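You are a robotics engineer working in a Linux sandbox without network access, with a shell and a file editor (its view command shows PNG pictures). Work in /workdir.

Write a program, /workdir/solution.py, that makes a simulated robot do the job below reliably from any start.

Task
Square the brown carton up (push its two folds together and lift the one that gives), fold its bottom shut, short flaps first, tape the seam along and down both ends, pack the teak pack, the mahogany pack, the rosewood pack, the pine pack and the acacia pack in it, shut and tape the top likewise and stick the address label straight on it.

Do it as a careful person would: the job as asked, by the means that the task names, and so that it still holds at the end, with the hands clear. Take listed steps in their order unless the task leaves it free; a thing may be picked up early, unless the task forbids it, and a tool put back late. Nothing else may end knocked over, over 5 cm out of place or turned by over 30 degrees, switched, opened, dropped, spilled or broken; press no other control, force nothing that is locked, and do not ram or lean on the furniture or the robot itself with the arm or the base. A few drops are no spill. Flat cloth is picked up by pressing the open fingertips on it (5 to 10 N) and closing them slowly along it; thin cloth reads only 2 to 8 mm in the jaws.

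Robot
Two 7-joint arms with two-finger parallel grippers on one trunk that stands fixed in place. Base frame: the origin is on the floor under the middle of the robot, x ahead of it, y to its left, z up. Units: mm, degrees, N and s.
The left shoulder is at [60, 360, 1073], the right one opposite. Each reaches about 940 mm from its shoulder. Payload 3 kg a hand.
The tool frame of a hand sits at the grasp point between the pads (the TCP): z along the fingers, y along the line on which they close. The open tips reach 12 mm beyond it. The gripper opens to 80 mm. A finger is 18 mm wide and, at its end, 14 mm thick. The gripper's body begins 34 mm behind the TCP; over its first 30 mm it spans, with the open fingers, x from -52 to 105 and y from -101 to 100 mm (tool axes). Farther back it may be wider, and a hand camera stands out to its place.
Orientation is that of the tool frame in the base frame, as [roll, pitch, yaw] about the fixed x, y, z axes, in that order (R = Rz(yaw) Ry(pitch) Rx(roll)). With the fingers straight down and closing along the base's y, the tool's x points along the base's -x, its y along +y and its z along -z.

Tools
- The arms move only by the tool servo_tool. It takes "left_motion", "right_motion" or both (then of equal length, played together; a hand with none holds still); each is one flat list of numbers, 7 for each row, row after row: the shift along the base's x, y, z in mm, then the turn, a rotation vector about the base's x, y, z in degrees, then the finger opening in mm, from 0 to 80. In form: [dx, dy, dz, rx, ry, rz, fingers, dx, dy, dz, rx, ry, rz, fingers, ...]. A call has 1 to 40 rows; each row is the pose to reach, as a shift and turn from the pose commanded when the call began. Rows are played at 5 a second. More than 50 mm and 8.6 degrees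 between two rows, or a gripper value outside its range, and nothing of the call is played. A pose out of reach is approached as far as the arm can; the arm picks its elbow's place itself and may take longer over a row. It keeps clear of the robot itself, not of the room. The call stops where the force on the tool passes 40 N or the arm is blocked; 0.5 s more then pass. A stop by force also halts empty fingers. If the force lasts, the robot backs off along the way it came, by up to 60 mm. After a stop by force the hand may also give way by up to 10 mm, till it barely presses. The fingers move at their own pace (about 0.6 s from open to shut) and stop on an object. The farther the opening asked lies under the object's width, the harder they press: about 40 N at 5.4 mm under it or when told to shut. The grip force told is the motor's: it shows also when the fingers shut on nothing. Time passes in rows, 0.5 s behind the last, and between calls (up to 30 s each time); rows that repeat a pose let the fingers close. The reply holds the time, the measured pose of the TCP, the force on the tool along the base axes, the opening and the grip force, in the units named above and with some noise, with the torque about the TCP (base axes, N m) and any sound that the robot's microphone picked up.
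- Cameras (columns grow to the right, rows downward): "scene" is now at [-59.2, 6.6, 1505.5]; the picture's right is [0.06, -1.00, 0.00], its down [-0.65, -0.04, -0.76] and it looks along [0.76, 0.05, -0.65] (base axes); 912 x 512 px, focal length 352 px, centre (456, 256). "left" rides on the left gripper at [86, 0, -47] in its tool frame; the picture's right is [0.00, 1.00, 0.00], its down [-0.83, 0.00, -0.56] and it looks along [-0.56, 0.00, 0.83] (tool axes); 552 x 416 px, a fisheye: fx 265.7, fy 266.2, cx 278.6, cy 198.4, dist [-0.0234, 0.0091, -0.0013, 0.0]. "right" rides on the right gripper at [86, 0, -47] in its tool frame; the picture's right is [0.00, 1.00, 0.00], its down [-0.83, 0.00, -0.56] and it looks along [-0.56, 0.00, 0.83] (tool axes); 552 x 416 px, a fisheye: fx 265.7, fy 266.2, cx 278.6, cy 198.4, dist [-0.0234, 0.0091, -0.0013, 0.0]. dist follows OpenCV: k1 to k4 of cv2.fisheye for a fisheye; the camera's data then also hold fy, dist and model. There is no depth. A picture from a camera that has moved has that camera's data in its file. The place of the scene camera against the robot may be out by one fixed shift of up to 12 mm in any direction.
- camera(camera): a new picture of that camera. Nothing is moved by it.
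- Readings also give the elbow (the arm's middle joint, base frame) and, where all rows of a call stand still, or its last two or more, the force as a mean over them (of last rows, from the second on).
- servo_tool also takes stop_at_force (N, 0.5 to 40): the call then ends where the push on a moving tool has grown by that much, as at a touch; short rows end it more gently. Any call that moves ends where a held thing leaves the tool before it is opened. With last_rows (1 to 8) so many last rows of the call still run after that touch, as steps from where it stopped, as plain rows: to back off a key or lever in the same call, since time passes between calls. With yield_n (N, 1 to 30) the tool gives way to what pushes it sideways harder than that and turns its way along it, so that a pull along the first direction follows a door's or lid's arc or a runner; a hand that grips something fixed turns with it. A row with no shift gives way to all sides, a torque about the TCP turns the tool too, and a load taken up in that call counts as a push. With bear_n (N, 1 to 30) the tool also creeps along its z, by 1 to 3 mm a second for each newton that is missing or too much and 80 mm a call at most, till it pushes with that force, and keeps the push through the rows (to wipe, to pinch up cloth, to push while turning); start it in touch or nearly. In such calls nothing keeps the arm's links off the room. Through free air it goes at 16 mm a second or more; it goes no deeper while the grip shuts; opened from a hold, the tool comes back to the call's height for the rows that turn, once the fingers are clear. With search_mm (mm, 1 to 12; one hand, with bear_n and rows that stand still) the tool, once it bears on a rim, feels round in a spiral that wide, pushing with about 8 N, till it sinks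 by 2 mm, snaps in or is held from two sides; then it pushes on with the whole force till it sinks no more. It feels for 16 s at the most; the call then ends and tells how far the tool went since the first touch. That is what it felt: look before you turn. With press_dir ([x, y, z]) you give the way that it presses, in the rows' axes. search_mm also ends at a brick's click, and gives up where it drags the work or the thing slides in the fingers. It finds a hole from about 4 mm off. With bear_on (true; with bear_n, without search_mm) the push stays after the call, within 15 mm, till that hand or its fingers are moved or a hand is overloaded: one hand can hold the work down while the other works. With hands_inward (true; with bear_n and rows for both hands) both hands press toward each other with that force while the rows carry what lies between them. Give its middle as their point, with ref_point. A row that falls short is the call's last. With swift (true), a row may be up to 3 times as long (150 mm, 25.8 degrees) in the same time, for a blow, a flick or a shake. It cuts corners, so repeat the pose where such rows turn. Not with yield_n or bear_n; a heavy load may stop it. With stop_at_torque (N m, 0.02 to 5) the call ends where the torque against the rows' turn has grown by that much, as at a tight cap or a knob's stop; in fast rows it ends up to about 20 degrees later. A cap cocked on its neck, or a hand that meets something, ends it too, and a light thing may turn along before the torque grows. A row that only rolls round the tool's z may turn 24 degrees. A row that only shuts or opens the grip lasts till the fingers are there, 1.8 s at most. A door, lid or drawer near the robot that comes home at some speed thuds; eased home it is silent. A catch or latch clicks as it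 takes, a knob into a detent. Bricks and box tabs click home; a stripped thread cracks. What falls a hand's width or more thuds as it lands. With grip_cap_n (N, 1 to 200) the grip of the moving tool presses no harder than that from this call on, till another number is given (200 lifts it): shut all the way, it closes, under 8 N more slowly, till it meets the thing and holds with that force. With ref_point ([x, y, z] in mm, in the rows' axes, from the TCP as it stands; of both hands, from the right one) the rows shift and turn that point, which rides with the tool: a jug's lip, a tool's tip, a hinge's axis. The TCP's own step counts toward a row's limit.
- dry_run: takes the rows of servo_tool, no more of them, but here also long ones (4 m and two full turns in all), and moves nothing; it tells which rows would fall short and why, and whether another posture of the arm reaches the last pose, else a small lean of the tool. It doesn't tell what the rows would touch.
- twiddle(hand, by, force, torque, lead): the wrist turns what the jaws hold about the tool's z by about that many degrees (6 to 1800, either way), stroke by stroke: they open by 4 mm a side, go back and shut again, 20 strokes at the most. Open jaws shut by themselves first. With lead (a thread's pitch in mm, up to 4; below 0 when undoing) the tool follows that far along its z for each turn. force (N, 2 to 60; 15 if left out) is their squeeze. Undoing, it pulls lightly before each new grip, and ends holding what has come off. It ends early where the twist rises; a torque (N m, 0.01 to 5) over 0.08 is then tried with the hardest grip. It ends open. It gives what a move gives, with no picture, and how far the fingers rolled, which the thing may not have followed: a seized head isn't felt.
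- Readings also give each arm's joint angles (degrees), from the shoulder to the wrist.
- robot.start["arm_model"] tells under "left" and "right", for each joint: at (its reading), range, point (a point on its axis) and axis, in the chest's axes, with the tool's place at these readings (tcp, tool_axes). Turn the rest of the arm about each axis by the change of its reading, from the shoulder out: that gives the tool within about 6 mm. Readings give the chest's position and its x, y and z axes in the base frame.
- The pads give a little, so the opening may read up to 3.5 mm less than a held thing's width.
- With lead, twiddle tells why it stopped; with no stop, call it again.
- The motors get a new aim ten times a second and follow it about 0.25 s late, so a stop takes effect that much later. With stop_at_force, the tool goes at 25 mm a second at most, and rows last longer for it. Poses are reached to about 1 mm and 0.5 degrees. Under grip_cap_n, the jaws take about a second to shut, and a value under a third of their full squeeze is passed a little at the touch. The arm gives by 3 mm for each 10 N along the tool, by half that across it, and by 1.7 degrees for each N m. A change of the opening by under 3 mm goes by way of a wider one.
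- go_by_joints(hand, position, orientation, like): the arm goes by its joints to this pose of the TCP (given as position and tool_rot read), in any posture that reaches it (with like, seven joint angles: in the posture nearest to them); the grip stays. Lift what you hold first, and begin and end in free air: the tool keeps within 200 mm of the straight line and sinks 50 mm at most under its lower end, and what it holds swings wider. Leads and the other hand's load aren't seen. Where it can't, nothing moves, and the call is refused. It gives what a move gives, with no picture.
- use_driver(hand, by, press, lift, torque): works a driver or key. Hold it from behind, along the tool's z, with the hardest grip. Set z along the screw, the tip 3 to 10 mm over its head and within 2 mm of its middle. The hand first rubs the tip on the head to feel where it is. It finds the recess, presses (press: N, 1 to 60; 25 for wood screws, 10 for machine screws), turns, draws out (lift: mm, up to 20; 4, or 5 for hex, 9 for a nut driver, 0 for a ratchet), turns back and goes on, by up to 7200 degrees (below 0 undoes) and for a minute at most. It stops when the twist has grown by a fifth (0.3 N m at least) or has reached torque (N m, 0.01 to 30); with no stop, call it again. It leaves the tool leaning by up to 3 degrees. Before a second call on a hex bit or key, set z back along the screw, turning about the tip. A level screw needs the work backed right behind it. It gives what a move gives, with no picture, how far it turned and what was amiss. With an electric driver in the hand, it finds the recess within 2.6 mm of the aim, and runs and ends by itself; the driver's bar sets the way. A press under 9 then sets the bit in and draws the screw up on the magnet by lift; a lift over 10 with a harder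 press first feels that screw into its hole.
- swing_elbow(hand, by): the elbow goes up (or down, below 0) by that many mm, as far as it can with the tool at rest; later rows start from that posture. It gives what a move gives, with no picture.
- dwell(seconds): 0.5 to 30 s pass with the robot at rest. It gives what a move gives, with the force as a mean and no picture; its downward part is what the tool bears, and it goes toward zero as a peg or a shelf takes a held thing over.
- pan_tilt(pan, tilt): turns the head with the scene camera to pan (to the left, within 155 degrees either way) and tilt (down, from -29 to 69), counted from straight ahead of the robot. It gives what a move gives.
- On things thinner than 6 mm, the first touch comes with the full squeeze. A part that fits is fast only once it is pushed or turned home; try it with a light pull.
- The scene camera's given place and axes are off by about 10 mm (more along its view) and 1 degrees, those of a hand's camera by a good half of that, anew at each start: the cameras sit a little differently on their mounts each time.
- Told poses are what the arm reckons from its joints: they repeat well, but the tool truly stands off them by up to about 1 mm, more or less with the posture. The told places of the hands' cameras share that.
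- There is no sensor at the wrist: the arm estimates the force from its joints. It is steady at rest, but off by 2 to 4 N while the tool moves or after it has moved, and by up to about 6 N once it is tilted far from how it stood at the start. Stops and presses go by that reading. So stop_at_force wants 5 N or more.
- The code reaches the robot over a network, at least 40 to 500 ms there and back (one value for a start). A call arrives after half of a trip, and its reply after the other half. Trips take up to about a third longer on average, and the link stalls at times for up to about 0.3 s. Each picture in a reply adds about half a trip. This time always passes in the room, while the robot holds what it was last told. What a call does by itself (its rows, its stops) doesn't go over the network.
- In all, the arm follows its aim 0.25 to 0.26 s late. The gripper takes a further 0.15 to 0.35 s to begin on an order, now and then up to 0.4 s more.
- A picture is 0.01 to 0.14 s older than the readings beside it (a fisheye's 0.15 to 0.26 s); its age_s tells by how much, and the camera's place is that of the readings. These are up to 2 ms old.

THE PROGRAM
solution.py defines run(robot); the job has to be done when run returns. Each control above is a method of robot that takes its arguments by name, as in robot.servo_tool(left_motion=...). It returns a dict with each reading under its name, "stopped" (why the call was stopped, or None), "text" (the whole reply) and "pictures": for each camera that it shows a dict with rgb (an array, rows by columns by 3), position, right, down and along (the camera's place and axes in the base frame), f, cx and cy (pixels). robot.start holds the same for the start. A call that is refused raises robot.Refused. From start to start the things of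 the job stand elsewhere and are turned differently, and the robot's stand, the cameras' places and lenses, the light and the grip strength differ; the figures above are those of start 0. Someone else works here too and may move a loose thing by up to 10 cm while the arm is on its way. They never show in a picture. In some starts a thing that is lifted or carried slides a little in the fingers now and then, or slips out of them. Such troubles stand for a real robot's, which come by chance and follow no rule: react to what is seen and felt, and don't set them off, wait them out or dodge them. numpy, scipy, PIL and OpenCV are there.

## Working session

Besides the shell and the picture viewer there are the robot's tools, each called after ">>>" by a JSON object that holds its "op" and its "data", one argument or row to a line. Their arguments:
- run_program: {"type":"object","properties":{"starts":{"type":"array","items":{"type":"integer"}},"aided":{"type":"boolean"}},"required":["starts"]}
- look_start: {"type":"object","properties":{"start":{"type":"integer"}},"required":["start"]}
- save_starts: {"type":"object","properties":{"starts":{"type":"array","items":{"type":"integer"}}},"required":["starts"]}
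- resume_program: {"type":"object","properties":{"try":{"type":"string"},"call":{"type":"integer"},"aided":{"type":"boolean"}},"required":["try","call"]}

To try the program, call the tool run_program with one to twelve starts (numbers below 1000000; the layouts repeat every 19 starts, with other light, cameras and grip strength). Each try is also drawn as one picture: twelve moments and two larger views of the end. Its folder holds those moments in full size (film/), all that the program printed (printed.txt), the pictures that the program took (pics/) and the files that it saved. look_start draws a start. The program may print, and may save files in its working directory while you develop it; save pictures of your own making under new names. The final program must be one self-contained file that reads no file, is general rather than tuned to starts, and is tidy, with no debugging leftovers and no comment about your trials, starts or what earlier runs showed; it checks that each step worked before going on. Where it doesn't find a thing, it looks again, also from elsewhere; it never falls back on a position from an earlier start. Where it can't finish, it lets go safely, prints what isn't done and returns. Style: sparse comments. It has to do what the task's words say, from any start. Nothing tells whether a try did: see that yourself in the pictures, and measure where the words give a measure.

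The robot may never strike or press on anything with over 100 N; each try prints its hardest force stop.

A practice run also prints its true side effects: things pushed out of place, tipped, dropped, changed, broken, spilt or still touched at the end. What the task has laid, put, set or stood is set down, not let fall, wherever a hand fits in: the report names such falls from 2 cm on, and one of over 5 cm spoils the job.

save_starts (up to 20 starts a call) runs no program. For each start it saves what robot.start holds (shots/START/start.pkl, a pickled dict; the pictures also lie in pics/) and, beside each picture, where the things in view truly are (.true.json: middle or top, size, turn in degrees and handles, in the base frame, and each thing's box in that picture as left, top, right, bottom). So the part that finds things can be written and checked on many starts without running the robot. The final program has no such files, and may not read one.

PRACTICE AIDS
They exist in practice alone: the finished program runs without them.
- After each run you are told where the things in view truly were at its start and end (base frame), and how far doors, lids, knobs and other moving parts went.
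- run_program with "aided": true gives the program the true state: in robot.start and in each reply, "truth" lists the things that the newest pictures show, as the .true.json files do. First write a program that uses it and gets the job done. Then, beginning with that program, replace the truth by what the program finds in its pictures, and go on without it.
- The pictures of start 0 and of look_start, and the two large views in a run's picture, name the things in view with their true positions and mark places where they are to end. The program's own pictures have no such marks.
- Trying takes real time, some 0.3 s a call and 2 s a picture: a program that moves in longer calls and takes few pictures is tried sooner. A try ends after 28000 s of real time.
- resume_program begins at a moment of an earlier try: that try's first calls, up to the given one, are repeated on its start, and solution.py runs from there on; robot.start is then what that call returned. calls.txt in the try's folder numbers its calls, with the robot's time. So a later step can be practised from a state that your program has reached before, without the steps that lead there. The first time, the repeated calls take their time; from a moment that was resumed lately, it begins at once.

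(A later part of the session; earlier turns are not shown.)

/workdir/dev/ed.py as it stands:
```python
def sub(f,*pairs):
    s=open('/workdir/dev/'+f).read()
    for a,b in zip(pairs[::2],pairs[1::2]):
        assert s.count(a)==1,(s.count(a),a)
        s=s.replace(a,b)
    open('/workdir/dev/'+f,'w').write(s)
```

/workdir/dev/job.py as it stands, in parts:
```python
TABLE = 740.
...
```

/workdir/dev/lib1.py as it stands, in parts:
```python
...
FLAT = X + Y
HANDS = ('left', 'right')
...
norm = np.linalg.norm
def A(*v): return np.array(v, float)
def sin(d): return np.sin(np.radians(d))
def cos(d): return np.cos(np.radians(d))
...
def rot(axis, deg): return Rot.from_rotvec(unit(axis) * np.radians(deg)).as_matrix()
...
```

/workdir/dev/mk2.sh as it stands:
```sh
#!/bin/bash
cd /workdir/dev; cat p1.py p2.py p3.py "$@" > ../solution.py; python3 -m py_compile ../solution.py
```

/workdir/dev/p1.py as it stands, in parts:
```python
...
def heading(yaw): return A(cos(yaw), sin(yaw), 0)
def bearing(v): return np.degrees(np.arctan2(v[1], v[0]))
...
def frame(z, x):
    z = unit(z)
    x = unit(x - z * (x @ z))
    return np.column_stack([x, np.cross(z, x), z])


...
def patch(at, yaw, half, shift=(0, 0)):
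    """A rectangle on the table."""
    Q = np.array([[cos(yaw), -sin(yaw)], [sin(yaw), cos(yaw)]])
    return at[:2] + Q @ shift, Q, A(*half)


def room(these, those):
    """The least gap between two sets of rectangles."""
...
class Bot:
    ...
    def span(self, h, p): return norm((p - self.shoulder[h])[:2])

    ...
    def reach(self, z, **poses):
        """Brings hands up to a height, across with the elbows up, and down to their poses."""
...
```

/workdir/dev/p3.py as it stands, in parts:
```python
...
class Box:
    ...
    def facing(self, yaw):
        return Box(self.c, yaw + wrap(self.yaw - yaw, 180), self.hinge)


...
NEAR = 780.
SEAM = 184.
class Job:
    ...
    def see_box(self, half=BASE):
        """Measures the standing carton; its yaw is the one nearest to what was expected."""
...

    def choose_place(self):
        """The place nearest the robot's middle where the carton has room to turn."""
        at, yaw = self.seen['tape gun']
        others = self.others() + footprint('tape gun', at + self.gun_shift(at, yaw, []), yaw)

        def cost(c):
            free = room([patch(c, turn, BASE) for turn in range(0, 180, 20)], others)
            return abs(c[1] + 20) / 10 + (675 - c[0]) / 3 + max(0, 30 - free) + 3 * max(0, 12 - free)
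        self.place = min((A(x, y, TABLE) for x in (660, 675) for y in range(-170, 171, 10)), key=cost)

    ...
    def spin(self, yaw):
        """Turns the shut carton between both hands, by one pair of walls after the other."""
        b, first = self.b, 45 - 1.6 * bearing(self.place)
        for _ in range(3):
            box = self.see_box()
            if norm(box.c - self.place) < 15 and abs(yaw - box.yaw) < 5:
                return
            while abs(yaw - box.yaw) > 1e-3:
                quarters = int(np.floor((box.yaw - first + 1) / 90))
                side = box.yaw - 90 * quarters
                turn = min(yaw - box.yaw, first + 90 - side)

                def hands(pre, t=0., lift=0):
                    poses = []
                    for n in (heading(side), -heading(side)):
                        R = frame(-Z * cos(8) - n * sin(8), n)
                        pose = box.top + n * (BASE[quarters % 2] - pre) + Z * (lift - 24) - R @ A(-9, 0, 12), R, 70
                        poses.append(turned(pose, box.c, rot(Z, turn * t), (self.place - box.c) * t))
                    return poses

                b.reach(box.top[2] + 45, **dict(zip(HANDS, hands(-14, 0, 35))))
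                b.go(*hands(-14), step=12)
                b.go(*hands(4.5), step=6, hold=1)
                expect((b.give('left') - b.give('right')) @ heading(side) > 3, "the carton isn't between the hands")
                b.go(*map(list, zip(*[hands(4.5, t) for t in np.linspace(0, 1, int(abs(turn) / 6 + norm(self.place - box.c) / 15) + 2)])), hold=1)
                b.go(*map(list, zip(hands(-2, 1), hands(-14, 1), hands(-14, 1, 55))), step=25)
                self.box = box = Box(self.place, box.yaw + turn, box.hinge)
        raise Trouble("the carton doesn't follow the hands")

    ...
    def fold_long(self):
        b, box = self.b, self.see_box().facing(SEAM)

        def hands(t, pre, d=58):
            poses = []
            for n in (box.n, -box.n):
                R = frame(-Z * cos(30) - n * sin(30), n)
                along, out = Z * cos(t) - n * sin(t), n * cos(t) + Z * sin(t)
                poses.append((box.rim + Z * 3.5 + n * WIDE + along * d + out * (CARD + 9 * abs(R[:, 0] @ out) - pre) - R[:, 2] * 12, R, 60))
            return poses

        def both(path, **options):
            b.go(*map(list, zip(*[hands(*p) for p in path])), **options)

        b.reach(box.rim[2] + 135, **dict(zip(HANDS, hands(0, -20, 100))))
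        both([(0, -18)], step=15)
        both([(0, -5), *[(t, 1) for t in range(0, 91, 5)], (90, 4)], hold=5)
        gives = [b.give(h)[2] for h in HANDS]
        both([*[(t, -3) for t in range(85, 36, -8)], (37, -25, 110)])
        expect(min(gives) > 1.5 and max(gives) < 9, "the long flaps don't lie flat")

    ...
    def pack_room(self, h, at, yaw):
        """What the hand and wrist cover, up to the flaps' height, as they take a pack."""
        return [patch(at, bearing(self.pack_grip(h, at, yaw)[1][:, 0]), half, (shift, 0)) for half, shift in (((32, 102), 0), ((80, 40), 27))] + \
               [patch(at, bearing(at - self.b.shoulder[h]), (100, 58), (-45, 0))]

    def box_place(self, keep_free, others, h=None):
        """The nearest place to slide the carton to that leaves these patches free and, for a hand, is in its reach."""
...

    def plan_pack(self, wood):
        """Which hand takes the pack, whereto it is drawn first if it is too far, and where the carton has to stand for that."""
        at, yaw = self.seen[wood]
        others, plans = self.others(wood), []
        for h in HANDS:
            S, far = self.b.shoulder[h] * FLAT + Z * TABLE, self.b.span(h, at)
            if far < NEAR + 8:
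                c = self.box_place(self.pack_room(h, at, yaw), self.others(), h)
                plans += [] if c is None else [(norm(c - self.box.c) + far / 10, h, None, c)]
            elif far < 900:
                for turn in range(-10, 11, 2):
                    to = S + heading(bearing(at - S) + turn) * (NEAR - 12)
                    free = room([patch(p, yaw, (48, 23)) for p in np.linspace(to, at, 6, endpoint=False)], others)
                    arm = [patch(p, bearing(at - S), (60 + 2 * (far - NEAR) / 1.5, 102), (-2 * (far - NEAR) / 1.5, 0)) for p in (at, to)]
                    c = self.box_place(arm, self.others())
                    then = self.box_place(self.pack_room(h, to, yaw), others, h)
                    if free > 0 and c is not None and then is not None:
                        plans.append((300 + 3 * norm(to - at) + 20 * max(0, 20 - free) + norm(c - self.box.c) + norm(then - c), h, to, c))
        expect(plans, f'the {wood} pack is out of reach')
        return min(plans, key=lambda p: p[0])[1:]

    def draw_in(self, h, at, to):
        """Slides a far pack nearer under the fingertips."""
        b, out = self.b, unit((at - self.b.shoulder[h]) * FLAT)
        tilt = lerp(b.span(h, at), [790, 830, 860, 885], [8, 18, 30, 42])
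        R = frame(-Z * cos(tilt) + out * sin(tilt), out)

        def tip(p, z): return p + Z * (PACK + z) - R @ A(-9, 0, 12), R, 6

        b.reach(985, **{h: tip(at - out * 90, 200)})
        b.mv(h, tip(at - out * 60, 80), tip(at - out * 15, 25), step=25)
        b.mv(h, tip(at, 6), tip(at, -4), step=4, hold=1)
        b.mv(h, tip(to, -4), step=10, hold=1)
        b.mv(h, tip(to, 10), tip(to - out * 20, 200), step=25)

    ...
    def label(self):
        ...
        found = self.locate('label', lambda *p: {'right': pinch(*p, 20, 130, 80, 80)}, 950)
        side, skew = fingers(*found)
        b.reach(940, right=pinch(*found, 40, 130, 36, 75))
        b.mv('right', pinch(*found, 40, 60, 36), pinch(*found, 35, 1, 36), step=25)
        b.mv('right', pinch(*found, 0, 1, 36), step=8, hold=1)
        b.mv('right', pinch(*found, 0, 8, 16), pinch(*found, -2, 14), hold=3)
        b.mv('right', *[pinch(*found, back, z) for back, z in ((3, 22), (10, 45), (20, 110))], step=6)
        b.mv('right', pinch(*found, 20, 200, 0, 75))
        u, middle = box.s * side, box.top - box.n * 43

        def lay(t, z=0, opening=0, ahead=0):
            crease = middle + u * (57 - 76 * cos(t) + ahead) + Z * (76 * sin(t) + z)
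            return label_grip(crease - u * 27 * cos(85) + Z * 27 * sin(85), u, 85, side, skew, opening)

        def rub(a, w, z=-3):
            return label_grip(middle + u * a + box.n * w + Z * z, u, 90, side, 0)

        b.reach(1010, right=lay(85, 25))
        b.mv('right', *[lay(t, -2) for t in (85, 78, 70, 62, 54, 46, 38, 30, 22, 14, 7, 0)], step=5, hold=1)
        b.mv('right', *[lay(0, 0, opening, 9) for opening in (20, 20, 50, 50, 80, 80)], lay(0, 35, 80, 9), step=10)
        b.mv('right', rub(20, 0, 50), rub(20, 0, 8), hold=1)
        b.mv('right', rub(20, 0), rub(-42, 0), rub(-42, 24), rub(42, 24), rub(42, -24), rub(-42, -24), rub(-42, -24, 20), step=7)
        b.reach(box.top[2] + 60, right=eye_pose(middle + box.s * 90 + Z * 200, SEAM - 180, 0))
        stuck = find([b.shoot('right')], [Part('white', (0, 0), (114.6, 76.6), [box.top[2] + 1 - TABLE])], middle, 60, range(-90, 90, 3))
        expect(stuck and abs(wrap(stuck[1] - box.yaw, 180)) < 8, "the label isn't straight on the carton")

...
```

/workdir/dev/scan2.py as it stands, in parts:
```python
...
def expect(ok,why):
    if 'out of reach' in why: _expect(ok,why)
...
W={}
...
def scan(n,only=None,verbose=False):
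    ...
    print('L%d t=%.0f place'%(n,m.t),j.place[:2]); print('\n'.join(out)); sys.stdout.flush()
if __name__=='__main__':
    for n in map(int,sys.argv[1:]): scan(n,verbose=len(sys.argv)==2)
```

```bash
cd /workdir/dev; cat ed.py; python3 - <<'E'
from ed import sub
s=open('p3.py').read()
old=s[s.index("    def plan_pack(self, wood):"):s.index("    def draw_in(self")]
new='''    def plan_pack(self, wood):
        """Which hand takes the pack, whereto it is drawn first if it lies badly, and where the carton has to stand for that."""
        at, yaw = self.seen[wood]
        others, plans = self.others(wood), []
        hands = sorted((h for h in HANDS if self.b.span(h, at) < 910), key=lambda h: self.b.span(h, at))
        for h in hands:
            c = self.box_place(self.pack_room(h, at, yaw), self.others(), h)
            if self.b.span(h, at) < NEAR + 8 and c is not None and room([patch(at, yaw, (10, 48))], others) > 0:
                return h, None, c
        for h in hands:
            S, lean = self.b.shoulder[h] * FLAT + Z * TABLE, max(0, self.b.span(h, at) - NEAR) * 1.35
            for turn, r in itertools.product(range(-10, 11, 2), (12, 45, 90)):
                to = S + heading(bearing(at - S) + turn) * (NEAR - r)
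                way = room([patch(p, yaw, (48, 23)) for p in np.linspace(to, at, 6, endpoint=False)], others)
                fingers = room([patch(to, yaw, (14, 50))], others)
                if way > -25 and to[0] > 600:
                    c = self.box_place([patch(p, bearing(at - S), (60 + lean, 102), (-lean, 0)) for p in (at, to)], self.others())
                    then = self.box_place(self.pack_room(h, to, yaw), others, h)
                    if c is not None and then is not None:
                        crowding = 20 * max(0, 15 - way) + 20 * max(0, 10 - fingers)
                        plans.append((3 * norm(to - at) + crowding + norm(c - self.box.c) + norm(then - c), h, to, c))
        expect(plans, f'the {wood} pack is out of reach')
        return min(plans, key=lambda p: p[0])[1:]

'''
sub('p3.py',old,new,
"u, middle = box.s * side, box.top - box.n * 43","u, middle = box.s * side, box.top - box.n * 43 + box.s * 30",
"b.reach(1010, right=lay(85, 25))","b.reach(995, right=lay(85, 25))")
E
cat > t6.py <<'E'
exec(open('scan2.py').read().split("if __name__")[0])
pp=Job.plan_pack
def dbg(self,wood):
    t=time.time(); h,to,c=r=pp(self,wood); at,yaw=self.seen[wood]
    if to is not None or norm(c-self.box.c) or h=='right':
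        o=self.others(wood)
        print('   ',wood[:3],h[0],at[:2],'span %.0f'%self.b.span(h,at),'' if to is None else ('-> %s way %.0f fing %.0f'%(to[:2],room([patch(p, yaw, (48, 23)) for p in np.linspace(to, at, 6, endpoint=False)], o),room([patch(to, yaw, (14, 50))], o))),'box %s->%s'%(self.box.c[:2],c[:2]) if norm(c-self.box.c) else '','%.1fs'%(time.time()-t))
    return r
Job.plan_pack=dbg
import time
for n in map(int,sys.argv[1:]): scan(n)
E
(python3 t6.py 0 1 2 3 4 5 6 7 8 9 > s1.txt &  python3 t6.py 10 11 12 13 14 15 16 17 18 > s2.txt; wait); cat s1.txt s2.txt | grep -v '^$' | cut -c1-200
```

```text
def sub(f,*pairs):
    s=open('/workdir/dev/'+f).read()
    for a,b in zip(pairs[::2],pairs[1::2]):
        assert s.count(a)==1,(s.count(a),a)
        s=s.replace(a,b)
    open('/workdir/dev/'+f,'w').write(s)
    pin l [915. 256.] span 861 -> [822. 267.] way 97 fing 121  0.1s
L0 t=1238 place [675. -20.]
    pin l [943. 470.] span 890 -> [822. 455.] way 51 fing 33  0.0s
    aca l [826. 591.] span 800 -> [795. 582.] way 602 fing 609  0.0s
L1 t=1276 place [675.  70.]
  tape the top's seam and one end 90s {'left': (5, 'q7')} 
    pin l [903. 399.] span 844 -> [827. 395.] way 158 fing 131  0.0s
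L2 t=1276 place [675.   0.]
    ros l [923. 191.] span 879 -> [814. 212.] way 76 fing 85  0.1s
    pin l [894. 432.] span 837 -> [823. 453.] way 19 fing 10  0.0s
L3 t=1281 place [675. -20.]
    pin l [868. 345.] span 808 -> [828. 346.] way 34 fing 11  0.0s
L4 t=1245 place [675. -20.]
    pin l [894. 352.] span 834 -> [828. 353.] way 66 fing 45  0.0s
L5 t=1263 place [675. -20.]
    ros l [857. 191.] span 815 -> [811. 201.] way 44 fing 58 box [675. -20.]->[675. -40.] 0.1s
    ros l [857. 191.] span 815 -> [811. 201.] way 44 fing 58  0.1s
L6 t=1300 place [675. -20.]
    ros l [922. 576.] span 889 -> [816. 494.] way -0 fing 13  0.0s
    pin l [898. 431.] span 841 -> [825. 425.] way 91 fing 82  0.0s
L7 t=1289 place [675.  50.]
    mah l [911. 298.] span 853 -> [823. 277.] way 21 fing 41  0.1s
    ros l [922. 152.] span 887 -> [806. 180.] way 87 fing 74 box [675. -20.]->[675. -60.] 0.1s
    ros l [922. 152.] span 887 -> [806. 180.] way 87 fing 74  0.1s
L8 t=1346 place [675. -20.]
    ros l [846. 200.] span 802 -> [812. 207.] way 67 fing 101 box [675. -10.]->[675. -40.] 0.1s
    ros l [846. 200.] span 802 -> [812. 207.] way 67 fing 101  0.1s
    pin l [939. 395.] span 880 -> [824. 283.] way 31 fing 11  0.0s
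L9 t=1341 place [675. -10.]
    mah l [859. 233.] span 809 -> [818. 239.] way 59 fing 63  0.1s
    ros l [889. 369.] span 829 -> [828. 368.] way 155 fing 168  0.0s
    pin r [882. -46.] span 880 -> [ 795. -137.] way 31 fing 30 box [675.  10.]->[675. 160.] 0.1s
    pin r [882. -46.] span 880 -> [ 795. -137.] way 31 fing 30  0.1s
    pin r [ 795. -137.] span 768  box [675. 160.]->[645. 100.] 0.0s
    pin r [ 795. -137.] span 768   0.0s
L10 t=1405 place [675. -20.]
    tea l [910. 169.] span 871 -> [815. 218.] way 24 fing 38  0.0s
    ros l [745. 131.] span 722 -> [765. 151.] way 135 fing 110 box [675. -70.]->[ 645. -120.] 0.2s
    ros l [745. 131.] span 722 -> [765. 151.] way 135 fing 110  0.2s
    ros l [765. 151.] span 735  box [ 645. -120.]->[ 645. -100.] 0.0s
    pin r [ 914. -123.] span 886 -> [ 800. -155.] way 166 fing 196 box [ 645. -100.]->[645.  80.] 0.1s
    pin r [ 914. -123.] span 886 -> [ 800. -155.] way 166 fing 196  0.1s
    pin r [ 800. -155.] span 768   0.0s
    aca l [879. 298.] span 821 -> [826. 302.] way 623 fing 622 box [645.  80.]->[645.  60.] 0.1s
    aca l [879. 298.] span 821 -> [826. 302.] way 623 fing 622  0.1s
L11 t=1477 place [675. -20.]
  tape the bottom's seam and one end 103s {'right': (4, 'q4')} 
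  tape the bottom's other end 71s {'right': (4, 'q4')} 
    ros l [913. 333.] span 853 -> [828. 336.] way 83 fing 81  0.0s
    pin l [878. 498.] span 830 -> [817. 488.] way 121 fing 128  0.0s
L12 t=1293 place [675. -20.]
    mah l [929. 425.] span 871 -> [826. 417.] way 17 fing 16  0.1s
    pin l [942. 312.] span 883 -> [827. 318.] way 214 fing 225 box [675. 120.]->[675.  80.] 0.2s
    pin l [942. 312.] span 883 -> [827. 318.] way 214 fing 225  0.2s
L13 t=1343 place [675. 120.]
  tape the top's seam and one end 88s {'left': (1, 'q7')} 
  stick the label on 66s {'right': (-22, 'q4')} [(1291.8, 'right', array([695.,  83., 995.]), 9, 0, array([ 44.,  67., -13.,  24.,  -9.,  98., -56.])), (1323.4, 'right', array([644.,  75., 996.]), 36,
  put the tape gun back 18s {'right': (-22, 'q4')} [(1325.8, 'right', array([656.,  34., 987.]), 45, 6, array([ 38.,  79., -92.,   7.,  90., 108.,  26.])), (1341.0, 'right', array([ 430., -470., 1100.
    ros l [925. 171.] span 885 -> [804. 170.] way 22 fing 75 box [675. -20.]->[645. -60.] 0.1s
    ros l [925. 171.] span 885 -> [804. 170.] way 22 fing 75  0.1s
    pin l [873. 297.] span 815 -> [826. 301.] way 56 fing 81  0.0s
L14 t=1355 place [675. -20.]
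    aca l [893. 241.] span 841 -> [820. 251.] way 356 fing 373  0.1s
L15 t=1246 place [675. -20.]
    pin l [895.  67.] span 885 -> [784. 106.] way 92 fing 65 box [675. -30.]->[ 675. -140.] 0.1s
    pin l [895.  67.] span 885 -> [784. 106.] way 92 fing 65  0.1s
    pin l [784. 106.] span 768  box [ 675. -140.]->[ 645. -100.] 0.0s
L16 t=1331 place [675. -20.]
    mah l [921. 215.] span 873 -> [749. 317.] way -8 fing 26  0.0s
L17 t=1284 place [675. -20.]
    pin l [910. 178.] span 870 -> [811. 199.] way 72 fing 106 box [675. -20.]->[675. -40.] 0.1s
    pin l [910. 178.] span 870 -> [811. 199.] way 72 fing 106  0.1s
    aca l [877. 351.] span 817 -> [828. 352.] way 495 fing 477  0.0s
L18 t=1343 place [675. -20.]
```

```bash
cd /workdir/dev; python3 - <<'E'
from ed import sub
sub('p3.py','''    def choose_place(self):
        """The place nearest the robot's middle where the carton has room to turn."""''','''    def choose_place(self, turns=range(0, 180, 20)):
        """The place nearest the robot's middle where the carton has room to turn."""''',
"for turn in range(0, 180, 20)], others)","for turn in turns], others)",
'''        b, box = self.b, self.see_box().facing(SEAM)

        def fingers(at, yaw):''','''        if self.box.c[1] > 75:
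            self.choose_place([SEAM])
            self.spin(self.box.yaw)
        b, box = self.b, self.see_box().facing(SEAM)

        def fingers(at, yaw):''')
E
cat > t7.py <<'E'
exec(open('scan2.py').read().split("if __name__")[0])
scan(13)
m=W['m']
for name,i0,i1 in W['spans']:
    if name=="tape the top's seam and one end":
        for t,q in m.trace[i0:i1:3]:
            a=m.arm['left']
            if min(q['left'][6]-a.lo[6],a.hi[6]-q['left'][6])<12: print(round(t),a.fk(q['left'])[0],q['left'])
print(m.arm['left'].lo,m.arm['left'].hi,m.arm['right'].lo,m.arm['right'].hi)
E
python3 t7.py | awk 'NR<4 || NR%8==0 || /^\[/' | cut -c1-200
```

```text
L13 t=1288 place [675.  60.]
  tape the top's seam and one end 88s {'left': (1, 'q7')} 
stick the label on TROUBLE the carton doesn't follow the hands
1069 [581. 114. 852.] [ 24.  23.  -2. 127. -95.  14. 118.]
1074 [581. 114. 852.] [ 24.  23.  -2. 127. -95.  14. 118.]
1081 [581. 114. 864.] [ 23.  21.  -2. 128. -92.  14. 115.]
[-164.  -99. -164.    6. -164.  -33. -209.] [164.  99. 164. 174. 164. 179. 119.] [-164.  -99. -164.    6. -164.  -33. -209.] [164.  99. 164. 174. 164. 179. 119.]
```

```bash
cd /workdir/dev; python3 - <<'E'
from ed import sub
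sub('p3.py',"while abs(yaw - box.yaw) > 1e-3:","while abs(yaw - box.yaw) + norm(box.c - self.place) > 1e-3:")
E
cat > t7.py <<'E'
exec(open('scan2.py').read().split("if __name__")[0])
for tw in (0,6,-6):
  for tilt in (35,):
    def seam_hold(box, h):
        R = rot(Z,tw)@frame(-Z * cos(tilt) - box.s * sin(tilt), box.s)
        return box.top + box.s * 95 + Z * h - R @ A(9, 0, 12), R, 80
    print('tw',tw)
    for n in (13,11):
        scan(n); m=W['m']
        for name,i0,i1 in W['spans']:
            if 'seam and one end' in name:
                Q=np.array([q['left'] for t,q in m.trace[i0:i1]]); print('   ',Q.min(0),Q.max(0))
E
python3 t7.py | grep -v "^$" | cut -c1-200
```

```text
tw 0
L13 t=1361 place [675.  60.]
  tape the top's seam and one end 88s {'left': (1, 'q7')} 
    [  -2.  -31.  -30.  107.  -76.    6. -119.] [ 42.  27.  21. 153.  64.  66.  96.]
    [ -62.  -30.  -12.  110. -107.   -5. -103.] [ 24.  71.  77. 147.  46.  66. 118.]
L11 t=1477 place [675. -20.]
  tape the bottom's seam and one end 103s {'right': (4, 'q4')} 
  tape the bottom's other end 71s {'right': (4, 'q4')} 
    [ -7. -30. -25.  94. -56.  14. -99.] [ 60.  33.   9. 144.  51.  69.  86.]
    [-39. -30. -36. 102. -78.   1. -94.] [ 60.  63.  66. 144.  48.  67. 104.]
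tw 6
L13 t=1362 place [675.  60.]
  tape the top's seam and one end 89s {'left': (1, 'q7')} 
    [  -1.  -31.  -20.  107.  -73.    9. -117.] [ 32.  25.  21. 152.  60.  67.  99.]
    [ -59.  -30.  -10.  111.  -98.   -2. -103.] [ 24.  65.  73. 147.  46.  66. 118.]
L11 t=1477 place [675. -20.]
  tape the bottom's seam and one end 104s {'right': (4, 'q4')} 
  tape the bottom's other end 71s {'right': (4, 'q4')} 
    [ -7. -30. -24.  94. -55.  17. -98.] [ 61.  33.  10. 144.  50.  69.  90.]
    [-37. -30. -32. 102. -74.   4. -94.] [ 60.  59.  63. 144.  48.  67. 105.]
tw -6
L13 t=1360 place [675.  60.]
  tape the top's seam and one end 88s {'left': (0, 'q7')} 
    [  -2.  -31.  -46.  106.  -79.    2. -121.] [ 57.  30.  21. 155.  69.  67.  92.]
    [ -65.  -30.  -14.  109. -118.   -7. -103.] [ 24.  75.  79. 146.  46.  66. 119.]
L11 t=1476 place [675. -20.]
  tape the bottom's seam and one end 103s {'right': (4, 'q4')} 
  tape the bottom's other end 71s {'right': (4, 'q4')} 
    [ -6. -30. -26.  94. -56.  12. -99.] [ 60.  33.   8. 144.  51.  69.  80.]
    [-41. -30. -42. 102. -83.  -2. -94.] [ 63.  66.  68. 144.  49.  67. 103.]
```

```bash
cd /workdir/dev; ./mk2.sh dbg.py
```

```text
(no output)
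```

>>> {"op": "run_program", "data": {
  "starts": [196,203,200,192],
  "aided": true
}}

```text
start 196: the program ran to its end; ended at 480 s after 364 calls; force stops 1, the hardest at 40 N; side effects: none; picture: runs/058_start196/film.png
truly, at the start (base frame, mm): brown carton middle [730.0, 15.0, 742.0], turned -90.0 degrees; teak pack middle [581.0, 299.0, 754.0], turned 86.0 degrees; brown carton inside top [685.0, 15.0, 828.0], turned -90.0 degrees; mahogany pack middle [701.0, 301.0, 754.0], turned -25.0 degrees; rosewood pack middle [857.0, 191.0, 754.0], turned 138.0 degrees; pine pack middle [723.0, 445.0, 754.0], turned -167.0 degrees; acacia pack middle [824.0, 328.0, 754.0], turned 15.0 degrees; address label middle [725.0, -515.0, 815.0], turned -90.0 degrees; brown carton back bottom flap middle [636.0, -155.0, 752.0], turned to 0.0 degrees (shut 90.0, open 0.0); brown carton right bottom flap middle [640.0, -190.0, 745.0], turned to -0.0 degrees (shut 90.0, open 0.0); brown carton back wall middle [730.0, -155.0, 752.0], turned to 178.0 degrees (shut 90.0, open 0.0); brown carton front bottom flap middle [636.0, 15.0, 742.0], turned to 0.0 degrees (shut 90.0, open 0.0); brown carton left bottom flap middle [640.0, 50.0, 749.0], turned to 0.0 degrees (shut 90.0, open 0.0); red tape gun middle [744.0, -363.0, 769.0], turned 5.0 degrees; brown carton back top flap middle [824.0, -155.0, 752.0], turned to 0.0 degrees (shut 90.0, open 0.0); brown carton left wall middle [730.0, 50.0, 749.0], turned to 2.0 degrees (shut 90.0, open 0.0)
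truly, at the end (base frame, mm): brown carton middle [732.0, 6.0, 742.0], turned -88.0 degrees; teak pack middle [581.0, 299.0, 754.0], turned 86.0 degrees; brown carton inside top [688.0, 4.0, 828.0], turned -88.0 degrees; mahogany pack middle [701.0, 301.0, 754.0], turned -25.0 degrees; rosewood pack middle [857.0, 191.0, 754.0], turned 138.0 degrees; pine pack middle [723.0, 445.0, 754.0], turned -167.0 degrees; acacia pack middle [824.0, 328.0, 754.0], turned 15.0 degrees; address label middle [725.0, -515.0, 815.0], turned -90.0 degrees
truly, parts that move: brown carton back bottom flap turns from 90 (shut) to 0 (open) degrees: 0 at the start, -0.2 to 0 on the way, -0.2 at the end; brown carton right bottom flap turns from 90 (shut) to 0 (open) degrees: -0 at the start, -0 to 0.9 on the way, 0.9 at the end; brown carton back wall turns from 90 (shut) to 0 (open) degrees: 178 at the start, 124.7 to 178 on the way, 166.4 at the end; brown carton front bottom flap turns from 90 (shut) to 0 (open) degrees: 0 at the start, 0 to 0 on the way, 0 at the end; brown carton left bottom flap turns from 90 (shut) to 0 (open) degrees: 0 at the start, 0 to 0.4 on the way, 0.4 at the end; brown carton back top flap turns from 90 (shut) to 0 (open) degrees: 0 at the start, 0 to 0.1 on the way, 0.1 at the end; brown carton left wall turns from 90 (shut) to 0 (open) degrees: 2 at the start, 2 to 55.3 on the way, 13.6 at the end; brown carton right wall turns from 90 (shut) to 0 (open) degrees: 2 at the start, 2 to 55.3 on the way, 13.6 at the end
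t=70 #47 square: stopped in row 25 (left hand): the force on the tool passed its limit 
t=207 #149 square: the flat carton can't be made out
t=339 #254 square: the flat carton can't be made out
t=472 #359 square: the flat carton can't be made out
Stopped: the flat carton can't be made out. Not done: square the carton; stand it bottom up; fold the bottom's short flaps; turn the carton; fold the bottom's long flaps; tape the bottom's seam and one end; turn the carton round; tape the bottom's other end; turn the carton; lay it on its side; stand it upright; pack the teak pack; pack the mahogany pack; pack the rosewood pack; pack the pine pack; pack the acacia pack; bring the carton to the middle; fold the top's short flaps; turn the carton; fold the top's long flaps; tape the top's seam and one end; turn the carton round; tape the top's other end; stick the label on; put the tape gun back

start 203: the program ran to its end; ended at 406 s after 281 calls; force stops 1, the hardest at 40 N; side effects: none; picture: runs/058_start203/film.png
truly, at the start (base frame, mm): teak pack middle [592.0, 481.0, 754.0], turned 45.0 degrees; brown carton inside top [685.0, 215.0, 828.0], turned -90.0 degrees; mahogany pack middle [929.0, 425.0, 754.0], turned -86.0 degrees; rosewood pack middle [718.0, 420.0, 754.0], turned 122.0 degrees; pine pack middle [942.0, 312.0, 754.0], turned -87.0 degrees; acacia pack middle [678.0, 602.0, 754.0], turned -125.0 degrees; address label middle [725.0, -315.0, 815.0], turned -90.0 degrees; brown carton back bottom flap middle [636.0, 45.0, 752.0], turned to 0.0 degrees (shut 90.0, open 0.0); brown carton right bottom flap middle [640.0, 10.0, 745.0], turned to -0.0 degrees (shut 90.0, open 0.0); brown carton back wall middle [730.0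, 45.0, 752.0], turned to 178.0 degrees (shut 90.0, open 0.0); brown carton left bottom flap middle [640.0, 250.0, 749.0], turned to 0.0 degrees (shut 90.0, open 0.0); brown carton front bottom flap middle [636.0, 215.0, 742.0], turned to 0.0 degrees (shut 90.0, open 0.0); red tape gun middle [744.0, -163.0, 769.0], turned 5.0 degrees
truly, at the end (base frame, mm): brown carton middle [735.0, 213.0, 742.0], turned -91.0 degrees; teak pack middle [592.0, 481.0, 754.0], turned 45.0 degrees; brown carton inside top [690.0, 214.0, 828.0], turned -91.0 degrees; mahogany pack middle [929.0, 425.0, 754.0], turned -86.0 degrees; rosewood pack middle [718.0, 420.0, 754.0], turned 122.0 degrees; pine pack middle [942.0, 312.0, 754.0], turned -87.0 degrees; acacia pack middle [678.0, 602.0, 754.0], turned -125.0 degrees; address label middle [725.0, -315.0, 815.0], turned -90.0 degrees
truly, parts that move: brown carton back bottom flap turns from 90 (shut) to 0 (open) degrees: 0 at the start, 0 to 0 on the way, 0 at the end; brown carton right bottom flap turns from 90 (shut) to 0 (open) degrees: -0 at the start, -0 to -0 on the way, -0 at the end; brown carton back wall turns from 90 (shut) to 0 (open) degrees: 178 at the start, 113.2 to 178 on the way, 171.8 at the end; brown carton left bottom flap turns from 90 (shut) to 0 (open) degrees: 0 at the start, 0 to 0 on the way, 0 at the end; brown carton front bottom flap turns from 90 (shut) to 0 (open) degrees: 0 at the start, 0 to 0 on the way, 0 at the end; brown carton back top flap turns from 90 (shut) to 0 (open) degrees: 0 at the start, 0 to 0 on the way, 0 at the end; brown carton left wall turns from 90 (shut) to 0 (open) degrees: 2 at the start, 2 to 66.8 on the way, 8.2 at the end; brown carton left top flap turns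 from 90 (shut) to 0 (open) degrees: 0 at the start, 0 to 0 on the way, 0 at the end
t=81 #44 square: stopped in row 15 (right hand): the force on the tool passed its limit
t=194 #125 square: the flat carton can't be made out
t=298 #202 square: the flat carton can't be made out
t=403 #279 square: the flat carton can't be made out
Stopped: the flat carton can't be made out. Not done: square the carton; stand it bottom up; fold the bottom's short flaps; turn the carton; fold the bottom's long flaps; tape the bottom's seam and one end; turn the carton round; tape the bottom's other end; turn the carton; lay it on its side; stand it upright; pack the teak pack; pack the mahogany pack; pack the rosewood pack; pack the pine pack; pack the acacia pack; bring the carton to the middle; fold the top's short flaps; turn the carton; fold the top's long flaps; tape the top's seam and one end; turn the carton round; tape the top's other end; stick the label on; put the tape gun back

start 200: the program ran to its end; ended at 336 s after 280 calls; force stops 1, the hardest at 40 N; side effects: none; picture: runs/058_start200/film.png
truly, at the start (base frame, mm): brown carton middle [659.0, 54.0, 742.0], turned -85.0 degrees; teak pack middle [621.0, 258.0, 754.0], turned 57.0 degrees; brown carton inside top [615.0, 50.0, 828.0], turned -85.0 degrees; mahogany pack middle [859.0, 233.0, 754.0], turned 117.0 degrees; rosewood pack middle [889.0, 369.0, 754.0], turned 131.0 degrees; pine pack middle [882.0, -46.0, 754.0], turned 58.0 degrees; acacia pack middle [605.0, 427.0, 754.0], turned 75.0 degrees; address label middle [688.0, -508.0, 815.0], turned -82.0 degrees; brown carton back bottom flap middle [580.0, -123.0, 752.0], turned to 0.0 degrees (shut 90.0, open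 0.0); brown carton right bottom flap middle [587.0, -158.0, 745.0], turned to -0.0 degrees (shut 90.0, open 0.0); brown carton back wall middle [673.0, -115.0, 752.0], turned to 178.0 degrees (shut 90.0, open 0.0); brown carton front bottom flap middle [566.0, 46.0, 742.0], turned to 0.0 degrees (shut 90.0, open 0.0); brown carton left bottom flap middle [567.0, 82.0, 749.0], turned to 0.0 degrees (shut 90.0, open 0.0); brown carton back top flap middle [767.0, -108.0, 752.0], turned to 0.0 degrees (shut 90.0, open 0.0); brown carton left wall middle [656.0, 89.0, 749.0], turned to 2.0 degrees (shut 90.0, open 0.0); face veneer middle [607.0, 854.0, 759.0], turned -91.0 degrees
truly, at the end (base frame, mm): brown carton middle [614.0, 40.0, 742.0], turned -80.0 degrees; teak pack middle [621.0, 258.0, 754.0], turned 57.0 degrees; brown carton inside top [570.0, 32.0, 828.0], turned -80.0 degrees; mahogany pack middle [859.0, 233.0, 754.0], turned 117.0 degrees; rosewood pack middle [889.0, 369.0, 754.0], turned 131.0 degrees; pine pack middle [882.0, -46.0, 754.0], turned 58.0 degrees; acacia pack middle [605.0, 427.0, 754.0], turned 75.0 degrees; address label middle [688.0, -508.0, 815.0], turned -82.0 degrees; label feeder middle [714.0, -504.0, 777.0], turned -82.0 degrees
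truly, parts that move: brown carton back bottom flap turns from 90 (shut) to 0 (open) degrees: 0 at the start, -0.5 to 0 on the way, -0.5 at the end; brown carton right bottom flap turns from 90 (shut) to 0 (open) degrees: -0 at the start, -0 to 0.9 on the way, 0.9 at the end; brown carton back wall turns from 90 (shut) to 0 (open) degrees: 178 at the start, 135.9 to 178 on the way, 169.9 at the end; brown carton front bottom flap turns from 90 (shut) to 0 (open) degrees: 0 at the start, 0 to 0 on the way, 0 at the end; brown carton left bottom flap turns from 90 (shut) to 0 (open) degrees: 0 at the start, 0 to 0 on the way, 0 at the end; brown carton back top flap turns from 90 (shut) to 0 (open) degrees: 0 at the start, -0.1 to 0 on the way, -0.1 at the end; brown carton left wall turns from 90 (shut) to 0 (open) degrees: 2 at the start, 2 to 44.1 on the way, 10.1 at the end; brown carton left top flap turns from 90 (shut) to 0 (open) degrees: 0 at the start, 0 to 0.4 on the way, 0.4 at the end
t=56 #42 square: stopped in row 22 (left hand): the force on the tool passed its limit 
t=152 #124 square: the flat carton can't be made out
t=241 #201 square: the flat carton can't be made out
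t=334 #278 square: the flat carton can't be made out
Stopped: the flat carton can't be made out. Not done: square the carton; stand it bottom up; fold the bottom's short flaps; turn the carton; fold the bottom's long flaps; tape the bottom's seam and one end; turn the carton round; tape the bottom's other end; turn the carton; lay it on its side; stand it upright; pack the teak pack; pack the mahogany pack; pack the rosewood pack; pack the pine pack; pack the acacia pack; bring the carton to the middle; fold the top's short flaps; turn the carton; fold the top's long flaps; tape the top's seam and one end; turn the carton round; tape the top's other end; stick the label on; put the tape gun back

start 192: the program ran to its end; ended at 865 s after 548 calls; force stops 0; side effects: none; picture: runs/058_start192/film.png
truly, at the start (base frame, mm): brown carton middle [722.0, 126.0, 742.0], turned -96.0 degrees; teak pack middle [594.0, 321.0, 754.0], turned 5.0 degrees; brown carton inside top [678.0, 131.0, 828.0], turned -96.0 degrees; mahogany pack middle [711.0, 325.0, 754.0], turned 96.0 degrees; rosewood pack middle [800.0, 383.0, 754.0], turned 102.0 degrees; pine pack middle [903.0, 399.0, 754.0], turned -100.0 degrees; acacia pack middle [626.0, 454.0, 754.0], turned 85.0 degrees; address label middle [669.0, -447.0, 815.0], turned -70.0 degrees; brown carton back bottom flap middle [611.0, -32.0, 752.0], turned to 0.0 degrees (shut 90.0, open 0.0); brown carton right bottom flap middle [611.0, -68.0, 745.0], turned to -0.0 degrees (shut 90.0, open 0.0); brown carton back wall middle [704.0, -42.0, 752.0], turned to 178.0 degrees (shut 90.0, open 0.0); brown carton front bottom flap middle [629.0, 137.0, 742.0], turned to 0.0 degrees (shut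 90.0, open 0.0); brown carton left bottom flap middle [637.0, 171.0, 749.0], turned to 0.0 degrees (shut 90.0, open 0.0); brown carton back top flap middle [797.0, -53.0, 752.0], turned to 0.0 degrees (shut 90.0, open 0.0); brown carton left wall middle [726.0, 161.0, 749.0], turned to 2.0 degrees (shut 90.0, open 0.0); red tape gun middle [748.0, -261.0, 769.0], turned 3.0 degrees
truly, at the end (base frame, mm): brown carton middle [592.0, 6.0, 792.0], turned 88.0 degrees; teak pack middle [698.0, -90.0, 761.0], turned -2.0 degrees; brown carton inside top [678.0, 3.0, 748.0], turned 88.0 degrees; mahogany pack middle [700.0, 101.0, 761.0], turned 180.0 degrees; rosewood pack middle [703.0, 1.0, 758.0], turned 178.0 degrees; pine pack middle [702.0, 2.0, 786.0], turned -2.0 degrees; acacia pack middle [626.0, 454.0, 754.0], turned 85.0 degrees; address label middle [669.0, -447.0, 815.0], turned -70.0 degrees; label feeder middle [693.0, -438.0, 777.0], turned -70.0 degrees
truly, parts that move: brown carton back bottom flap turns from 90 (shut) to 0 (open) degrees: 0 at the start, 0 to 90.3 on the way, 90 at the end; brown carton right bottom flap turns from 90 (shut) to 0 (open) degrees: -0 at the start, -0 to 153.8 on the way, 89.8 at the end; brown carton back wall turns from 90 (shut) to 0 (open) degrees: 178 at the start, 45.6 to 178 on the way, 90.9 at the end; brown carton front bottom flap turns from 90 (shut) to 0 (open) degrees: 0 at the start, -0.1 to 90.3 on the way, 90.1 at the end; brown carton left bottom flap turns from 90 (shut) to 0 (open) degrees: 0 at the start, 0 to 152.5 on the way, 89.8 at the end; brown carton back top flap turns from 90 (shut) to 0 (open) degrees: 0 at the start, -1.5 to 1.1 on the way, -1.5 at the end; brown carton left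 wall turns from 90 (shut) to 0 (open) degrees: 2 at the start, 2 to 109.3 on the way, 89.1 at the end; brown carton right wall turns from 90 (shut) to 0 (open) degrees: 2 at the start, 2 to 134.4 on the way, 89.1 at the end
t=810 #499 pack: the acacia pack is out of reach
t=826 #513 pack: the acacia pack is out of reach
t=841 #527 pack: the acacia pack is out of reach
t=856 #541 pack: the acacia pack is out of reach
Stopped: the acacia pack is out of reach. Not done: pack the acacia pack; bring the carton to the middle; fold the top's short flaps; turn the carton; fold the top's long flaps; tape the top's seam and one end; turn the carton round; tape the top's other end; stick the label on; put the tape gun back
```

```bash
cd /workdir/runs; for s in 196 203 200 192; do echo == $s; grep -E "find|square|STEP|!!" 058_start$s/log.txt | head -32 | cut -c1-250 | grep -v "<square\|locate:" | head -24; done
```

```text
== 196
STEP take_stock () call 0
  find flat carton x1 score 0.63 fit 0.70 [746.1   8.8] 0.6 err [16.1 -6.2] 0.6
  find flat carton x1 score 0.63 fit 0.70 [746.1   8.9] 0.6 err [16.1 -6.1] 0.6
  find flat carton x6 score 0.72 fit 0.73 [729.3  12.3] -0.0 err [-0.7 -2.7] -0.0
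  find tape gun x1 score 0.86 fit 0.98 [ 757.2 -377.5] 4.8 err [ 13.2 -14.5] -0.2
  find tape gun x6 score 0.90 fit 0.98 [ 743.3 -362. ] 5.1 err [-0.7  1. ] 0.1
  find label x1 score 0.70 fit 1.00 [ 734.  -533.6] -0.6 err [  9.  -18.6] -0.6
  find label x6 score 0.37 fit 0.78 [ 724.3 -514. ] 0.0 err [-0.7  1. ] 0.0
  find teak x1 score 0.49 fit 0.63 [569.2 297.5] -90.9 err [-11.8  -1.5] 3.1
  find teak x6 score 0.79 fit 1.00 [580.4 298.4] -93.7 err [-0.6 -0.6] 0.3
  find mahogany x1 score 0.47 fit 0.75 [716.2 299.8] -26.1 err [15.2 -1.2] -1.1
  find mahogany x6 score 0.81 fit 0.93 [699.9 300.3] -25.1 err [-1.1 -0.7] -0.1
  find rosewood x1 score 0.44 fit 0.58 [871.5 181.7] -58.7 err [14.5 -9.3] -16.7
  find rosewood x6 score 0.70 fit 0.80 [855.5 190.7] -41.3 err [-1.5 -0.3] 0.7
  find pine x1 score 0.42 fit 0.90 [844.6 328. ] 15.9 err [ 121.6 -117. ] 2.9
  find pine x6 score 0.23 fit 0.41 [822.7 327.5] 15.5 err [  99.7 -117.5] 2.5
  find acacia x1 score 0.37 fit 0.83 [843.5 327.5] 16.1 err [19.5 -0.5] 1.1
  find acacia x1 score 0.74 fit 0.92 [822.2 326.7] 15.3 err [-1.8 -1.3] 0.3
  find acacia x6 score 0.69 fit 0.86 [822.7 327.2] 15.5 err [-1.3 -0.8] 0.5
STEP square () call 35
  find flat carton x2 score 0.55 fit 0.42 [733.6  15.8] -0.6 err [3.6 0.8] -0.6
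#44 t=60 square:663 | l [735. 153. 776.] g[0.3 0.4 0.2] F[ 1. -1.  0.] 60.1/0 q[  8  50   9  87  -3  40 -73] | r [ 722. -289.  782.] g[-0.2  0.   1.2] F[-1. -0.  0.] 30.0/0 q[ 10  44  -2  96 -15  41 -69]
#45 t=62 square:664 | l [735. 153. 754.] g[0.3 0.3 0.6] F[-0. -0.  1.] 60.1/0 q[  8  53   9  86  -4  39 -73] | r [ 722. -289.  758.] g[ 0.  -0.3 -0.4] F[-1.  2.  1.] 30.0/0 q[ 10  47  -2  95 -15  39 -68]
#46 t=64 square:665 | l [738. 145. 754.] g[ 2.6 14.9  0.6] F[-1. 25.  2.] 60.1/0 q[  9  54   8  84  -5  40 -71] | r [ 722. -281.  758.] g[ -0.6 -15.3  -0.1] F[ -3. -25.   4.] 30.0/1 q[ 11  48  -2  94 -15  40 -67]
== 203
STEP take_stock () call 0
  find flat carton x1 score 0.70 fit 0.99 [721.3 242.9] 0.9
  find flat carton x1 score 0.70 fit 0.98 [721.4 242.8] 0.9 err [-8.6 27.8] 0.9
  find flat carton x6 score 0.76 fit 0.74 [731.1 212.6] 0.0 err [ 1.1 -2.4] 0.0
  find tape gun x1 score 0.80 fit 0.95 [ 731.9 -135.3] 5.1 err [-12.1  27.7] 0.1
  find tape gun x6 score 0.92 fit 0.98 [ 744.  -161.9] 5.1 err [0.  1.1] 0.1
  find label x1 score 0.76 fit 1.00 [ 710.9 -287.6] 0.3 err [-14.1  27.4] 0.3
  find label x6 score 0.64 fit 1.00 [ 724.8 -314.7] -0.1 err [-0.2  0.3] -0.1
  find teak x1 score 0.49 fit 0.83 [584.9 513.7] 45.5 err [-7.1 32.7] 0.5
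  find teak x6 score 0.80 fit 1.00 [592.6 481.3] 45.0 err [0.6 0.3] 0.0
  find mahogany x1 score 0.54 fit 0.63 [894.9 451.4] -73.3 err [-34.1  26.4] 12.7
  find mahogany x6 score 0.75 fit 0.80 [928.8 425.5] -86.4 err [-0.2  0.5] -0.4
  find rosewood x1 score 0.60 fit 0.80 [711.6 451.8] -58.8 err [-6.4 31.8] -0.8
  find rosewood x6 score 0.81 fit 0.81 [717.8 420.1] -58.0 err [-0.2  0.1] 0.0
  find pine x1 score 0.59 fit 0.80 [898.9 337.3] -80.8 err [-43.1  25.3] 6.2
  find pine x6 score 0.61 fit 0.56 [917.  312.3] -89.7 err [-25.    0.3] -2.7
  find acacia x1 score 0.52 fit 0.77 [673.  637.5] 56.7 err [-5.  35.5] 1.7
  find acacia x6 score 0.83 fit 0.94 [678.2 602.2] 55.5 err [0.2 0.2] 0.5
STEP square () call 29
  find flat carton x2 score 0.58 fit 0.37 [734.8 216.9] -1.5 err [4.8 1.9] -1.5
#38 t=55 square:663 | l [738. 354. 776.] g[0.  0.1 0.6] F[-0. -1. -0.] 60.1/0 q[ -2  46   3  94   4  39 -96] | r [719. -88. 781.] g[ 0.4 -0.6  0.4] F[-1.  1.  0.] 30.4/0 q[ 27  54  -3  78  -9  53 -57]
#39 t=58 square:664 | l [738. 354. 755.] g[-0.2 -0.2  0.9] F[ 0. -0. -1.] 60.1/0 q[ -3  49   3  93   4  37 -96] | r [719. -88. 758.] g[ 0.4 -0.4 -0.2] F[-0. -0.  1.] 30.4/0 q[ 27  57  -3  76  -9  52 -57]
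#40 t=60 square:665 | l [740. 348. 756.] g[ 1.8 16.6  2.6] F[ 4. 28.  1.] 60.4/1 q[ -1  49   2  93   4  37 -93] | r [721. -80. 757.] g[  1.7 -15.1  -1.5] F[ -5. -28.   6.] 30.7/2 q[ 28  58  -4  73  -9  54 -56]
#41 t=66 square:667 | l [736. 257. 756.] g[0.7 2.7 0.6] F[ 1.  6. -4.] 60.1/0 q[  -8   51   15   92   14   37 -100] | r [720. -79. 908.] g[ 0.9 -1.9  2.4] F[-1. -2.  4.] 30.4/1 q[ 27  43  -3  77  -9  65 -58]
== 200
STEP take_stock () call 0
  find flat carton x1 score 0.51 fit 0.77 [683.3  61.9] 5.1 err [24.3  7.9] 0.1
  find flat carton x1 score 0.51 fit 0.77 [683.3  61.8] 5.1 err [24.3  7.8] 0.1
  find flat carton x6 score 0.70 fit 0.61 [660.6  51.2] 4.5 err [ 1.6 -2.8] -0.5
  find tape gun x1 score 0.78 fit 0.98 [ 825.8 -295.5] 19.6 err [18.8  6.5] -0.4
  find tape gun x6 score 0.91 fit 0.98 [ 807.8 -301.7] 20.1 err [0.8 0.3] 0.1
  find label x1 score 0.80 fit 1.00 [ 700.3 -500.6] 6.6 err [12.3  7.4] -1.4
  find label x6 score 0.67 fit 0.95 [ 688.6 -508.3] 7.2 err [ 0.6 -0.3] -0.8
  find teak x1 score 0.52 fit 0.83 [648.  268.4] 56.5 err [27.  10.4] -0.5
  find teak x6 score 0.78 fit 1.00 [620.6 258. ] 56.9 err [-0.4 -0. ] -0.1
  find mahogany x1 score 0.54 fit 0.80 [858.3 229.8] -72.6 err [-0.7 -3.2] -9.6
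  find mahogany x6 score 0.73 fit 0.74 [859.4 232.1] -63.6 err [ 0.4 -0.9] -0.6
  find rosewood x1 score 0.52 fit 0.67 [896.  363.9] -63.3 err [ 7.  -5.1] -14.3
  find rosewood x6 score 0.73 fit 0.81 [889.2 369. ] -49.0 err [0.2 0. ] 0.0
  find pine x1 score 0.57 fit 0.75 [908.6 -41.6] 57.8 err [26.6  4.4] -0.2
  find pine x6 score 0.66 fit 0.72 [882.6 -46.5] 58.5 err [ 0.6 -0.5] 0.5
  find acacia x1 score 0.53 fit 0.83 [635.9 441.6] 74.3 err [30.9 14.6] -0.7
  find acacia x6 score 0.81 fit 0.94 [605.5 427.2] 75.1 err [0.5 0.2] 0.1
STEP square () call 30
  find flat carton x2 score 0.59 fit 0.49 [653.7  54.2] 5.8 err [-5.3  0.2] 0.8
#39 t=48 square:663 | l [640. 191. 776.] g[-0.   0.   0.4] F[-1.  0.  1.] 60.0/0 q[  2  37  12 115  -6  27 -66] | r [ 677. -250.  780.] g[ 0.5 -0.2 -0.3] F[ 1. -1. -0.] 30.0/0 q[ 28  41 -16 107  -1  34 -79]
#40 t=50 square:664 | l [640. 191. 754.] g[0.3 0.  0.1] F[-2. -1.  0.] 60.0/0 q[  3  40  11 113  -6  25 -65] | r [ 677. -250.  758.] g[ 0.1 -0.  -0.7] F[ 1. -1. -0.] 30.0/0 q[ 27  43 -16 106  -1  33 -78]
#41 t=52 square:665 | l [642. 183. 754.] g[-0.3 15.  -0. ] F[-8. 30.  6.] 60.2/0 q[  4  40  11 112  -7  26 -64] | r [ 676. -243.  758.] g[  2.1 -15.7  -0.1] F[  6. -30.   3.] 30.2/0 q[ 28  44 -16 105  -1  33 -76]
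  !! stopped in row 22 (left hand): the force on the tool passed its limit at 40 N (the readings are from after the stop); the commanded pose is now the measured one ['stopped in row 22 (left hand): the force on the tool passed its limit at 40 N (the
== 192
STEP take_stock () call 0
  find flat carton x1 score 0.83 fit 0.78 [726.1 126. ] -5.8 err [ 4.1 -0. ] 0.2
  find flat carton x1 score 0.83 fit 0.77 [726.1 126.1] -5.7 err [4.1 0.1] 0.3
  find flat carton x6 score 0.78 fit 0.79 [721.7 123.9] -6.1 err [-0.3 -2.1] -0.1
  find tape gun x1 score 0.82 fit 1.00 [ 750.6 -256.5] 3.6 err [2.6 4.5] 0.6
  find tape gun x6 score 0.91 fit 0.99 [ 747.7 -261.3] 3.2 err [-0.3 -0.3] 0.2
  find label x1 score 0.38 fit 0.65 [ 672.9 -441.2] 20.4 err [3.9 5.8] 0.4
  find label x1 score 0.37 fit 0.33 [582.5 637.4] -90.0 err [ -86.5 1084.4] 70.0
  find label x1 score 0.49 fit 0.92 [ 668.6 -448. ] 19.9 err [-0.4 -1. ] -0.1
  find label x6 score 0.48 fit 0.91 [ 668.6 -447.8] 20.1 err [-0.4 -0.8] 0.1
  find teak x1 score 0.38 fit 0.57 [598.2 317.6] 5.1 err [ 4.2 -3.4] 0.1
  find teak x1 score 0.63 fit 1.00 [594.  320.1] 5.2 err [-0.  -0.9] 0.2
  find teak x6 score 0.69 fit 1.00 [593.8 320.4] 5.3 err [-0.2 -0.6] 0.3
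  find mahogany x1 score 0.53 fit 0.72 [686.7 318.2] -78.4 err [-24.3  -6.8] 5.6
  find mahogany x6 score 0.80 fit 0.81 [705.4 324.6] -83.6 err [-5.6 -0.4] 0.4
  find rosewood x1 score 0.51 fit 0.70 [801.4 380.9] -76.2 err [ 1.4 -2.1] 1.8
  find rosewood x6 score 0.68 fit 0.80 [799.2 383.1] -77.9 err [-0.8  0.1] 0.1
  find pine x1 score 0.41 fit 0.50 [901.2 399.5] -97.4 err [-1.8  0.5] 2.6
  find pine x6 score 0.66 fit 0.60 [902.  399.4] 80.0 err [-1.   0.4] -0.0
  find acacia x1 score 0.44 fit 0.73 [966.5 -34.8] 83.8 err [ 340.5 -488.8] -1.2
  find acacia x6 score 0.25 fit 0.26 [955.9 -40.5] -97.3 err [ 329.9 -494.5] -2.3
STEP square () call 49
  find flat carton x2 score 0.56 fit 0.51 [725.6 125.9] -6.5 err [ 3.6 -0.1] -0.5
#58 t=72 square:663 | l [741. 262. 776.] g[-0.  -0.1  0.6] F[-1.  1.  0.] 60.1/0 q[  2  48   6  92   0  39 -90] | r [ 683. -176.  780.] g[-0.1 -0.4 -0.2] F[ 1. -1.  1.] 29.9/0 q[ 27  44 -10  98  -5  43 -59]
```

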